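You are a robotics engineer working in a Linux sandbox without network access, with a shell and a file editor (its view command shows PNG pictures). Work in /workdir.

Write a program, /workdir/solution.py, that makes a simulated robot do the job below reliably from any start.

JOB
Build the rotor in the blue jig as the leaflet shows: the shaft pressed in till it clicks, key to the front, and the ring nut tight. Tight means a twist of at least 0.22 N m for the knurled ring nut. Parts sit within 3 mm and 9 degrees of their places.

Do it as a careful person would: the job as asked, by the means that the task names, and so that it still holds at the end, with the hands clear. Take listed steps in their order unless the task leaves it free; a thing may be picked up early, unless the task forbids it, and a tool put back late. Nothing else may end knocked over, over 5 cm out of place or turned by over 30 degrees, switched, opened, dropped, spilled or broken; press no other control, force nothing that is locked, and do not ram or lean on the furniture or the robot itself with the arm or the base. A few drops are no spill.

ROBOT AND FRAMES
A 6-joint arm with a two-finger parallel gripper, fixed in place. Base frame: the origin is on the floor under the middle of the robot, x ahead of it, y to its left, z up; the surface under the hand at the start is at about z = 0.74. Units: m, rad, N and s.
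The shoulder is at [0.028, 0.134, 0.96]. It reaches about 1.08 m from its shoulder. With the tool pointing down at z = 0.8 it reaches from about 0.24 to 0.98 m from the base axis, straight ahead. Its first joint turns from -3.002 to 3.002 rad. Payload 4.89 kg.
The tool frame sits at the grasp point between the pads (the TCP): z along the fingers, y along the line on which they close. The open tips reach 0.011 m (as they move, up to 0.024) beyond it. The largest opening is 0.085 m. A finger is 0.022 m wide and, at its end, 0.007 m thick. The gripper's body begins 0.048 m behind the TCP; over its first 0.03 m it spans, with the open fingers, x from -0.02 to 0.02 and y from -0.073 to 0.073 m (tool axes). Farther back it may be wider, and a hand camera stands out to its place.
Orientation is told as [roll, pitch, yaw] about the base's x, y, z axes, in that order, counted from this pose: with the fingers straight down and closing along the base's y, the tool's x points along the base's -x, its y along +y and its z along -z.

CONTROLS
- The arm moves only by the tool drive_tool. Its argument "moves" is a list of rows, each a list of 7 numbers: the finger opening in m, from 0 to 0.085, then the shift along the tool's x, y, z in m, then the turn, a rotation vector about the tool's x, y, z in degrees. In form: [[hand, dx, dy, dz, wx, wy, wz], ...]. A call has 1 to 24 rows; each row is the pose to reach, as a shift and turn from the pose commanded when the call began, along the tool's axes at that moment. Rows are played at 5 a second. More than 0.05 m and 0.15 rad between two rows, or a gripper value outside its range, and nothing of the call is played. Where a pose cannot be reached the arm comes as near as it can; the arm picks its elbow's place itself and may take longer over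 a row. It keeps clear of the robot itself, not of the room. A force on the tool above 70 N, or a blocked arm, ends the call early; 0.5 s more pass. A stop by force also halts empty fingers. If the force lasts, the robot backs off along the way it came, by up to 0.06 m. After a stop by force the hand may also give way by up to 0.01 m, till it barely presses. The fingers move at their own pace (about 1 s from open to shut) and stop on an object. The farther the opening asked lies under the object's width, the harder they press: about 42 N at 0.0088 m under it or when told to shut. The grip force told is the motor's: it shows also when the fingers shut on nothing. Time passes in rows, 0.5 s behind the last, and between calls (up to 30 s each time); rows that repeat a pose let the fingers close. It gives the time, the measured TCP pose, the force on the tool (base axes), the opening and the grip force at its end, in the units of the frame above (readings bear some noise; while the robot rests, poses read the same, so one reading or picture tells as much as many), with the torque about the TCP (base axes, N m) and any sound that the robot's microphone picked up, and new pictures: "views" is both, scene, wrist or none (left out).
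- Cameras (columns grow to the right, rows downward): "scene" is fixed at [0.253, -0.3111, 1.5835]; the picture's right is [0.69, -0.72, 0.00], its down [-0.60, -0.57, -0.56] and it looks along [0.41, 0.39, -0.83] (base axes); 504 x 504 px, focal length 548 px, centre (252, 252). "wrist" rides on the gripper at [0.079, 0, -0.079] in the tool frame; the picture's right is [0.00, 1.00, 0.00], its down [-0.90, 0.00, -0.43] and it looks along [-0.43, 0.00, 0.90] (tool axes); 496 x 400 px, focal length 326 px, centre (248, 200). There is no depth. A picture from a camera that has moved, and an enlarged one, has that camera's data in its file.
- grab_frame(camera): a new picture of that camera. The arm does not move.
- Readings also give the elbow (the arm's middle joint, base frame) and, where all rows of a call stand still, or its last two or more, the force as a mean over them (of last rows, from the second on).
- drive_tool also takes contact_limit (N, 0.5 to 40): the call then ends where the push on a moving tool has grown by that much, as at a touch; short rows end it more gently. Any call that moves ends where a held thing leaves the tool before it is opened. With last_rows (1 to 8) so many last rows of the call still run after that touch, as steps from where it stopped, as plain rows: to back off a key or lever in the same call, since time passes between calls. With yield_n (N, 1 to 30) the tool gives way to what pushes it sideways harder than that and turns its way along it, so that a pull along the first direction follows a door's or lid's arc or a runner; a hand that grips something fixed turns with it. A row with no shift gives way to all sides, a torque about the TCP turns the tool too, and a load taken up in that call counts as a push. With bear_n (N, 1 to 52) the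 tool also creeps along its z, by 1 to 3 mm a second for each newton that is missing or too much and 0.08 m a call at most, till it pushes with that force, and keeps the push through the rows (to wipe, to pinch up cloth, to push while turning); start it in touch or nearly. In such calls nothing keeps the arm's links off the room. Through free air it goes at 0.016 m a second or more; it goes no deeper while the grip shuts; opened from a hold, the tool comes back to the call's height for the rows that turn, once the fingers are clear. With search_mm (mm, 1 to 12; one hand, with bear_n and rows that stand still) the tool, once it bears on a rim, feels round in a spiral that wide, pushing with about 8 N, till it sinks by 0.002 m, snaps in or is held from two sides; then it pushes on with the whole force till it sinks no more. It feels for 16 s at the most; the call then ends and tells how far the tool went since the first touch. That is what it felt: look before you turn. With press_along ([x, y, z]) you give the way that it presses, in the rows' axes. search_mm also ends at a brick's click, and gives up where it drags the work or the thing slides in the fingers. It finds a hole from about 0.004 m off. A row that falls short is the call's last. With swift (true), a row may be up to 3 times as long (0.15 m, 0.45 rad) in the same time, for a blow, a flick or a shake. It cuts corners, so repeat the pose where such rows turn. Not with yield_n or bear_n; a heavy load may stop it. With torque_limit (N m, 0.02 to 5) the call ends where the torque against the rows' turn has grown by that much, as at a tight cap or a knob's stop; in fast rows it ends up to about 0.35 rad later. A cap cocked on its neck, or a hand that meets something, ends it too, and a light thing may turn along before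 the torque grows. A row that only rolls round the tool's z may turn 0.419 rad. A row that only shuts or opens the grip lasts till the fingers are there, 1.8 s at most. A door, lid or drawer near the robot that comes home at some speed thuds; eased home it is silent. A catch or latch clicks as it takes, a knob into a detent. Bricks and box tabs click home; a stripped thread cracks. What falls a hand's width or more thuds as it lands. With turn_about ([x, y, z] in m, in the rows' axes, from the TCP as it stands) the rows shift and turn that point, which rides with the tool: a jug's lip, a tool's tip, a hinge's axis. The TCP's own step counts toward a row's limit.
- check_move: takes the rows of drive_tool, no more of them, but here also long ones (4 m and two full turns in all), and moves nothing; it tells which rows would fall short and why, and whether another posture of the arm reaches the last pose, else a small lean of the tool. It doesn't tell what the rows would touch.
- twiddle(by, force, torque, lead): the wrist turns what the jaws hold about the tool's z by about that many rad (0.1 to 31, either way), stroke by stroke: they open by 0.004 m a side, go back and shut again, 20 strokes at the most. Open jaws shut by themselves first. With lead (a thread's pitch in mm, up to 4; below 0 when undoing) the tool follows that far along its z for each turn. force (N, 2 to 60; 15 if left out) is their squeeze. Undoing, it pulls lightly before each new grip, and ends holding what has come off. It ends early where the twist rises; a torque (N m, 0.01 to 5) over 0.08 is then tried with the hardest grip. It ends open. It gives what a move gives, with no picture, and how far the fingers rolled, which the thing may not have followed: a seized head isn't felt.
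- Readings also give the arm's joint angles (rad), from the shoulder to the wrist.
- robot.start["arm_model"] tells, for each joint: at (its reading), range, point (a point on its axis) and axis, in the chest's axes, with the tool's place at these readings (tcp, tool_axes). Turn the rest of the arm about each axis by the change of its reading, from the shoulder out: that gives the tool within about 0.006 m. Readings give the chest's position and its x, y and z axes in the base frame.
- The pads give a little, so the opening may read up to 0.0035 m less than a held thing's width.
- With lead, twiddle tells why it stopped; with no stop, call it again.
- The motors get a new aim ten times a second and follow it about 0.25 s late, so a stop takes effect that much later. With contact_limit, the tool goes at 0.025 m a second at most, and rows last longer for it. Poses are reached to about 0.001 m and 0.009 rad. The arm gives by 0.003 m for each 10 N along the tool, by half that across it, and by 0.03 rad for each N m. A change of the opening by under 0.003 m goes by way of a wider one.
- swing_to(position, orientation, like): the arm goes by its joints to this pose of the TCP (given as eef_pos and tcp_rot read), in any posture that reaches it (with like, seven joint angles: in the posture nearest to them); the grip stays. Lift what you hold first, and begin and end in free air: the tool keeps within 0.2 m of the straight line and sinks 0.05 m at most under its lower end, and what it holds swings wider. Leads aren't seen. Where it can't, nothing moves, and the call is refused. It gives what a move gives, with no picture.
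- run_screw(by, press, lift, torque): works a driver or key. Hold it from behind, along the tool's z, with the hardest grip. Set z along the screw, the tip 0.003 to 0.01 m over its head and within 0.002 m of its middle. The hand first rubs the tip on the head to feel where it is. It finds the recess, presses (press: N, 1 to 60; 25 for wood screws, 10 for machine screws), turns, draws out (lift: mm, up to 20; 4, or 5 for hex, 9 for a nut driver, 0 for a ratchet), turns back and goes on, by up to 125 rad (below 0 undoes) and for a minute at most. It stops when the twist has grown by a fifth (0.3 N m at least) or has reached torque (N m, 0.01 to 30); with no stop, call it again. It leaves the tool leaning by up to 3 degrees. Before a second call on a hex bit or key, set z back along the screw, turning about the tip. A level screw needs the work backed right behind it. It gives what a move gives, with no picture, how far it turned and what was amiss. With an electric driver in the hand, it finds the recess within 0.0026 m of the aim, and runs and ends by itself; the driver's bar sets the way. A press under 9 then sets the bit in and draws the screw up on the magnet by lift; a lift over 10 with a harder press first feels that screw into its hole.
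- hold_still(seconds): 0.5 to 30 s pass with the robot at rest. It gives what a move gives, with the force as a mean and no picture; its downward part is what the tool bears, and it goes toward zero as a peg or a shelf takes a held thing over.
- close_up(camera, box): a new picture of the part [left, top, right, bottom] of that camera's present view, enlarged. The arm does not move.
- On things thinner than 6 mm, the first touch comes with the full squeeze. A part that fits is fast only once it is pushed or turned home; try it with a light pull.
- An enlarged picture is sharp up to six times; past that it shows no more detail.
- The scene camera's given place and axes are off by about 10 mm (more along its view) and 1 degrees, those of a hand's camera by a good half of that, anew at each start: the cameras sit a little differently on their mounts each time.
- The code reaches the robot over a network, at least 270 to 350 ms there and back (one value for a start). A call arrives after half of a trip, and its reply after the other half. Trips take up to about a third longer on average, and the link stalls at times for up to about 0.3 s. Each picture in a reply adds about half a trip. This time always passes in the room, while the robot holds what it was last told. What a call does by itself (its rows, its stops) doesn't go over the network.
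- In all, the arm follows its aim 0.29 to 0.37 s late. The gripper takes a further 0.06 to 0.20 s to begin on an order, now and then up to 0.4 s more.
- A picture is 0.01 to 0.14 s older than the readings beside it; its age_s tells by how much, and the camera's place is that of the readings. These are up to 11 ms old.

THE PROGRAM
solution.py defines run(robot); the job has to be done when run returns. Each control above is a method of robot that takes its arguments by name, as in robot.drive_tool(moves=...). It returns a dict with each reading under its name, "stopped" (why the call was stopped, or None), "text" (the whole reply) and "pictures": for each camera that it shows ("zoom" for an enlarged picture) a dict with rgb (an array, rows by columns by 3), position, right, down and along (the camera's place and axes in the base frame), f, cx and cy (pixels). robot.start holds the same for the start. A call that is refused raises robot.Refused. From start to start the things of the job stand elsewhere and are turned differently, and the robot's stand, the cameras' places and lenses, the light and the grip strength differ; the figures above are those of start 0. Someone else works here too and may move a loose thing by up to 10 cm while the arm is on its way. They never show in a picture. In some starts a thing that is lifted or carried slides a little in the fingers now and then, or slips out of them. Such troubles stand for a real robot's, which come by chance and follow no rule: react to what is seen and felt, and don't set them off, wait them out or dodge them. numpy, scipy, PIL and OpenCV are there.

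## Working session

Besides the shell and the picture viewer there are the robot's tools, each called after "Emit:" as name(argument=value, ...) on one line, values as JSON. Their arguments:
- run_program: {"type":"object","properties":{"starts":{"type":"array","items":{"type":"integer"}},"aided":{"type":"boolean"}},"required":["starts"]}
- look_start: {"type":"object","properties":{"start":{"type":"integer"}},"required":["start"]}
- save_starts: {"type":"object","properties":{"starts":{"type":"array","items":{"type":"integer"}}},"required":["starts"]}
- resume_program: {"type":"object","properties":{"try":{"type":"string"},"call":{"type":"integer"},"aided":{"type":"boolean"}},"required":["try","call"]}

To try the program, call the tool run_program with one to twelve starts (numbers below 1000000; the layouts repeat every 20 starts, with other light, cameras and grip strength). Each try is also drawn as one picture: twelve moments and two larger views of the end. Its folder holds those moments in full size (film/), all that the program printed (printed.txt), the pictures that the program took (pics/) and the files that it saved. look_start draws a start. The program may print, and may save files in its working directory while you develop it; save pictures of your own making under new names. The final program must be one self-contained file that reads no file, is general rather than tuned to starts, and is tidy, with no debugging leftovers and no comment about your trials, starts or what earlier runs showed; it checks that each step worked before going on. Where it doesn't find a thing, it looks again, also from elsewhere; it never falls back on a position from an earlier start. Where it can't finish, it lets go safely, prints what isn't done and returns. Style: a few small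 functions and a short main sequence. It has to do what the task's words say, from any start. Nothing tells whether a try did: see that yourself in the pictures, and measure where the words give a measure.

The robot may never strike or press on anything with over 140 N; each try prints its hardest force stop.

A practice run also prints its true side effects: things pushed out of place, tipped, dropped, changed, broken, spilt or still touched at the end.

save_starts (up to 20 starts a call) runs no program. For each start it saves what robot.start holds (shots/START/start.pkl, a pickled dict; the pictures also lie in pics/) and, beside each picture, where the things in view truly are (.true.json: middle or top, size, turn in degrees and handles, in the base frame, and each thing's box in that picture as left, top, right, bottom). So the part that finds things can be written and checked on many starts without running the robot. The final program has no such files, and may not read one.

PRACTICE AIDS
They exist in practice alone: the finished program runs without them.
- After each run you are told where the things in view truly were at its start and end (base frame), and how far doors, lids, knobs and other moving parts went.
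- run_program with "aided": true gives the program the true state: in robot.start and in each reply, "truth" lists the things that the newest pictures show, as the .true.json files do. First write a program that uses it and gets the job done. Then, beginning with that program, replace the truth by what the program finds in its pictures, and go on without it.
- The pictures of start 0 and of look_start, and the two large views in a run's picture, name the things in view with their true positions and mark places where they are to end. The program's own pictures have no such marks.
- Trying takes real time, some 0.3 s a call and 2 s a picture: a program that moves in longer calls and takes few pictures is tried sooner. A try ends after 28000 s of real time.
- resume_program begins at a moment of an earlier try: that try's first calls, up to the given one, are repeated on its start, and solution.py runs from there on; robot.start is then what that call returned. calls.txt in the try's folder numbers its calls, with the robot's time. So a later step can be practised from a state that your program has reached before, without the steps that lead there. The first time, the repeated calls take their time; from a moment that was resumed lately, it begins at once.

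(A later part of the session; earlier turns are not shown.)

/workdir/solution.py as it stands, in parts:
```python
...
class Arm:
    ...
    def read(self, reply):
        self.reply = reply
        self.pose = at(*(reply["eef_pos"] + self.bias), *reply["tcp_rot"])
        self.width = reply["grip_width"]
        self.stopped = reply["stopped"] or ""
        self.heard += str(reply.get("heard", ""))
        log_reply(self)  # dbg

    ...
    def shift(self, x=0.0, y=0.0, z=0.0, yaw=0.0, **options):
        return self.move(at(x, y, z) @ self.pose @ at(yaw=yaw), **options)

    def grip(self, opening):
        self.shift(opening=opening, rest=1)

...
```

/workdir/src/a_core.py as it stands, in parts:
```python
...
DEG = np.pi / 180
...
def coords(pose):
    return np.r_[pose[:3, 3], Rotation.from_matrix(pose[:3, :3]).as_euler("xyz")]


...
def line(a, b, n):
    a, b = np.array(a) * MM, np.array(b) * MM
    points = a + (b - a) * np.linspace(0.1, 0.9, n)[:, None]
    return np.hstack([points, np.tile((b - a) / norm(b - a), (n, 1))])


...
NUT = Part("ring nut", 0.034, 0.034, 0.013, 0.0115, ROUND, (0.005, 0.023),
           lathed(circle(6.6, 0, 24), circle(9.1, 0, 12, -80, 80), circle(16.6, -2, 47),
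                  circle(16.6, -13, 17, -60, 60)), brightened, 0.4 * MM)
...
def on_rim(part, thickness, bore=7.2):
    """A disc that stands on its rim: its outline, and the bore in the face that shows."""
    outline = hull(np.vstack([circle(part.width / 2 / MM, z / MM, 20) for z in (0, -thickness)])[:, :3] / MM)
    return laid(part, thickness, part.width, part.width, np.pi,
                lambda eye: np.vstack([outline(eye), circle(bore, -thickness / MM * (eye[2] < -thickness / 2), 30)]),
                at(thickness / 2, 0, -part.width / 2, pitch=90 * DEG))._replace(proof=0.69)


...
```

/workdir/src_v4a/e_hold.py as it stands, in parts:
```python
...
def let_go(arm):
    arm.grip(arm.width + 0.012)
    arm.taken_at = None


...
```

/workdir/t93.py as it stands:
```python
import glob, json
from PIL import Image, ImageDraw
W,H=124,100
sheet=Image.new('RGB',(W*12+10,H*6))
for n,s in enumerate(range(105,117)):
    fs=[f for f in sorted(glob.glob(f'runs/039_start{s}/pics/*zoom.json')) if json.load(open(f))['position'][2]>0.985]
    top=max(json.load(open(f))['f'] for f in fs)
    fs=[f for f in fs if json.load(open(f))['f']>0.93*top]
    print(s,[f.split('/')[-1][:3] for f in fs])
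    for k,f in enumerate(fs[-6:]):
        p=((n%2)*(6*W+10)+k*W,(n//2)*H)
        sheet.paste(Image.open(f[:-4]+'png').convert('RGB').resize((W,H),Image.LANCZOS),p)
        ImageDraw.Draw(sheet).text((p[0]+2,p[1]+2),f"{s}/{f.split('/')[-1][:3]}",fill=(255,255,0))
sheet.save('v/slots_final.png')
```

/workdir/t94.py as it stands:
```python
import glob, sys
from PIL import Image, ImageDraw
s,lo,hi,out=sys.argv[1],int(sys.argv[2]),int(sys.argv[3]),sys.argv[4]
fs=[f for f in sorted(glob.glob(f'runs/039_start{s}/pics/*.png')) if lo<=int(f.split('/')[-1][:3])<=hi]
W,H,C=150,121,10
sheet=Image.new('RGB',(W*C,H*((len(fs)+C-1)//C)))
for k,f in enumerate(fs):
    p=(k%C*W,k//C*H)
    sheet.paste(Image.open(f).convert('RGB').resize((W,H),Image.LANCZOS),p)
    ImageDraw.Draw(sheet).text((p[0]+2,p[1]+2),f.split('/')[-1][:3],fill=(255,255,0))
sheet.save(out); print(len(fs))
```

View /workdir/v/a.png

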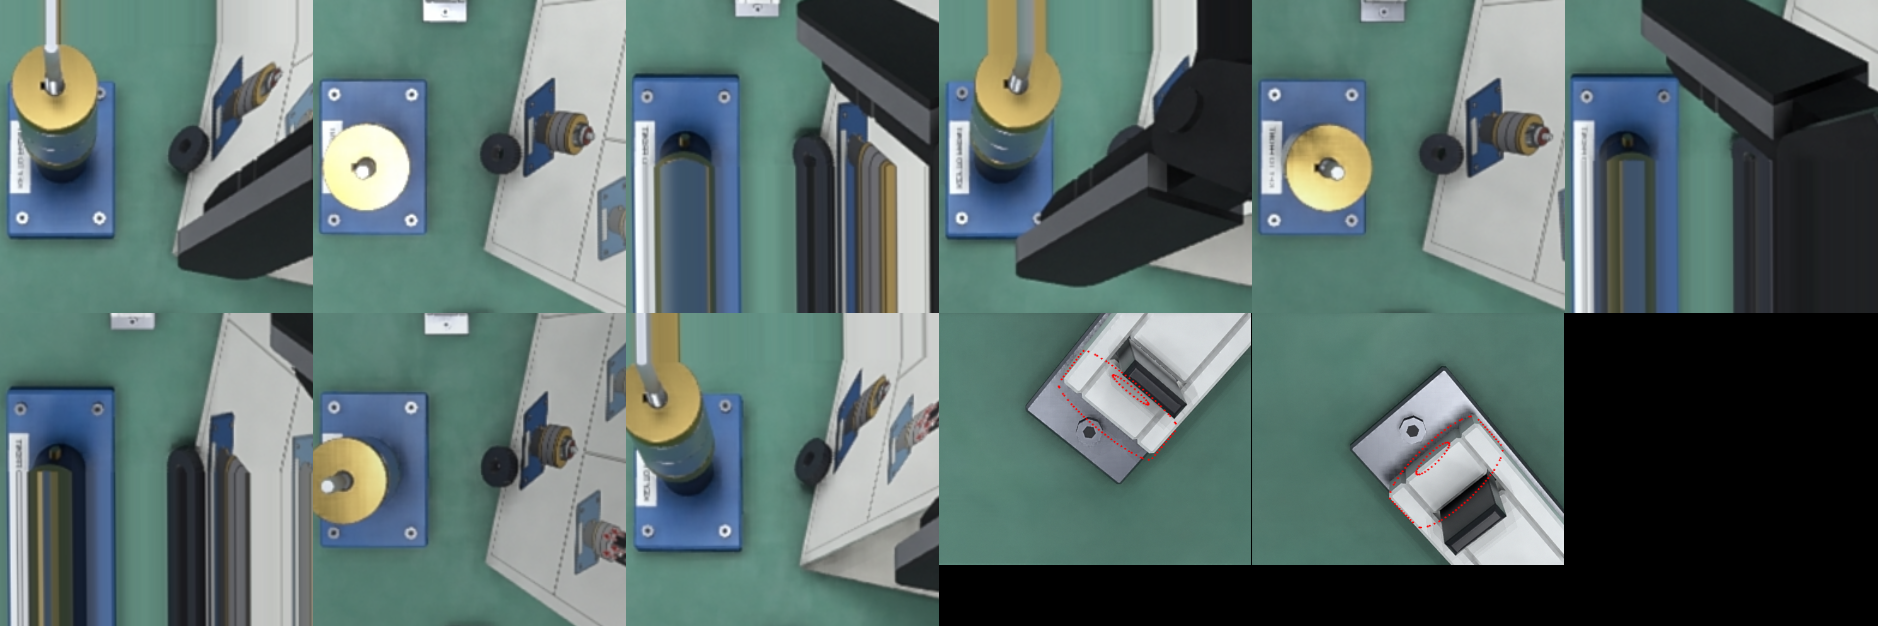

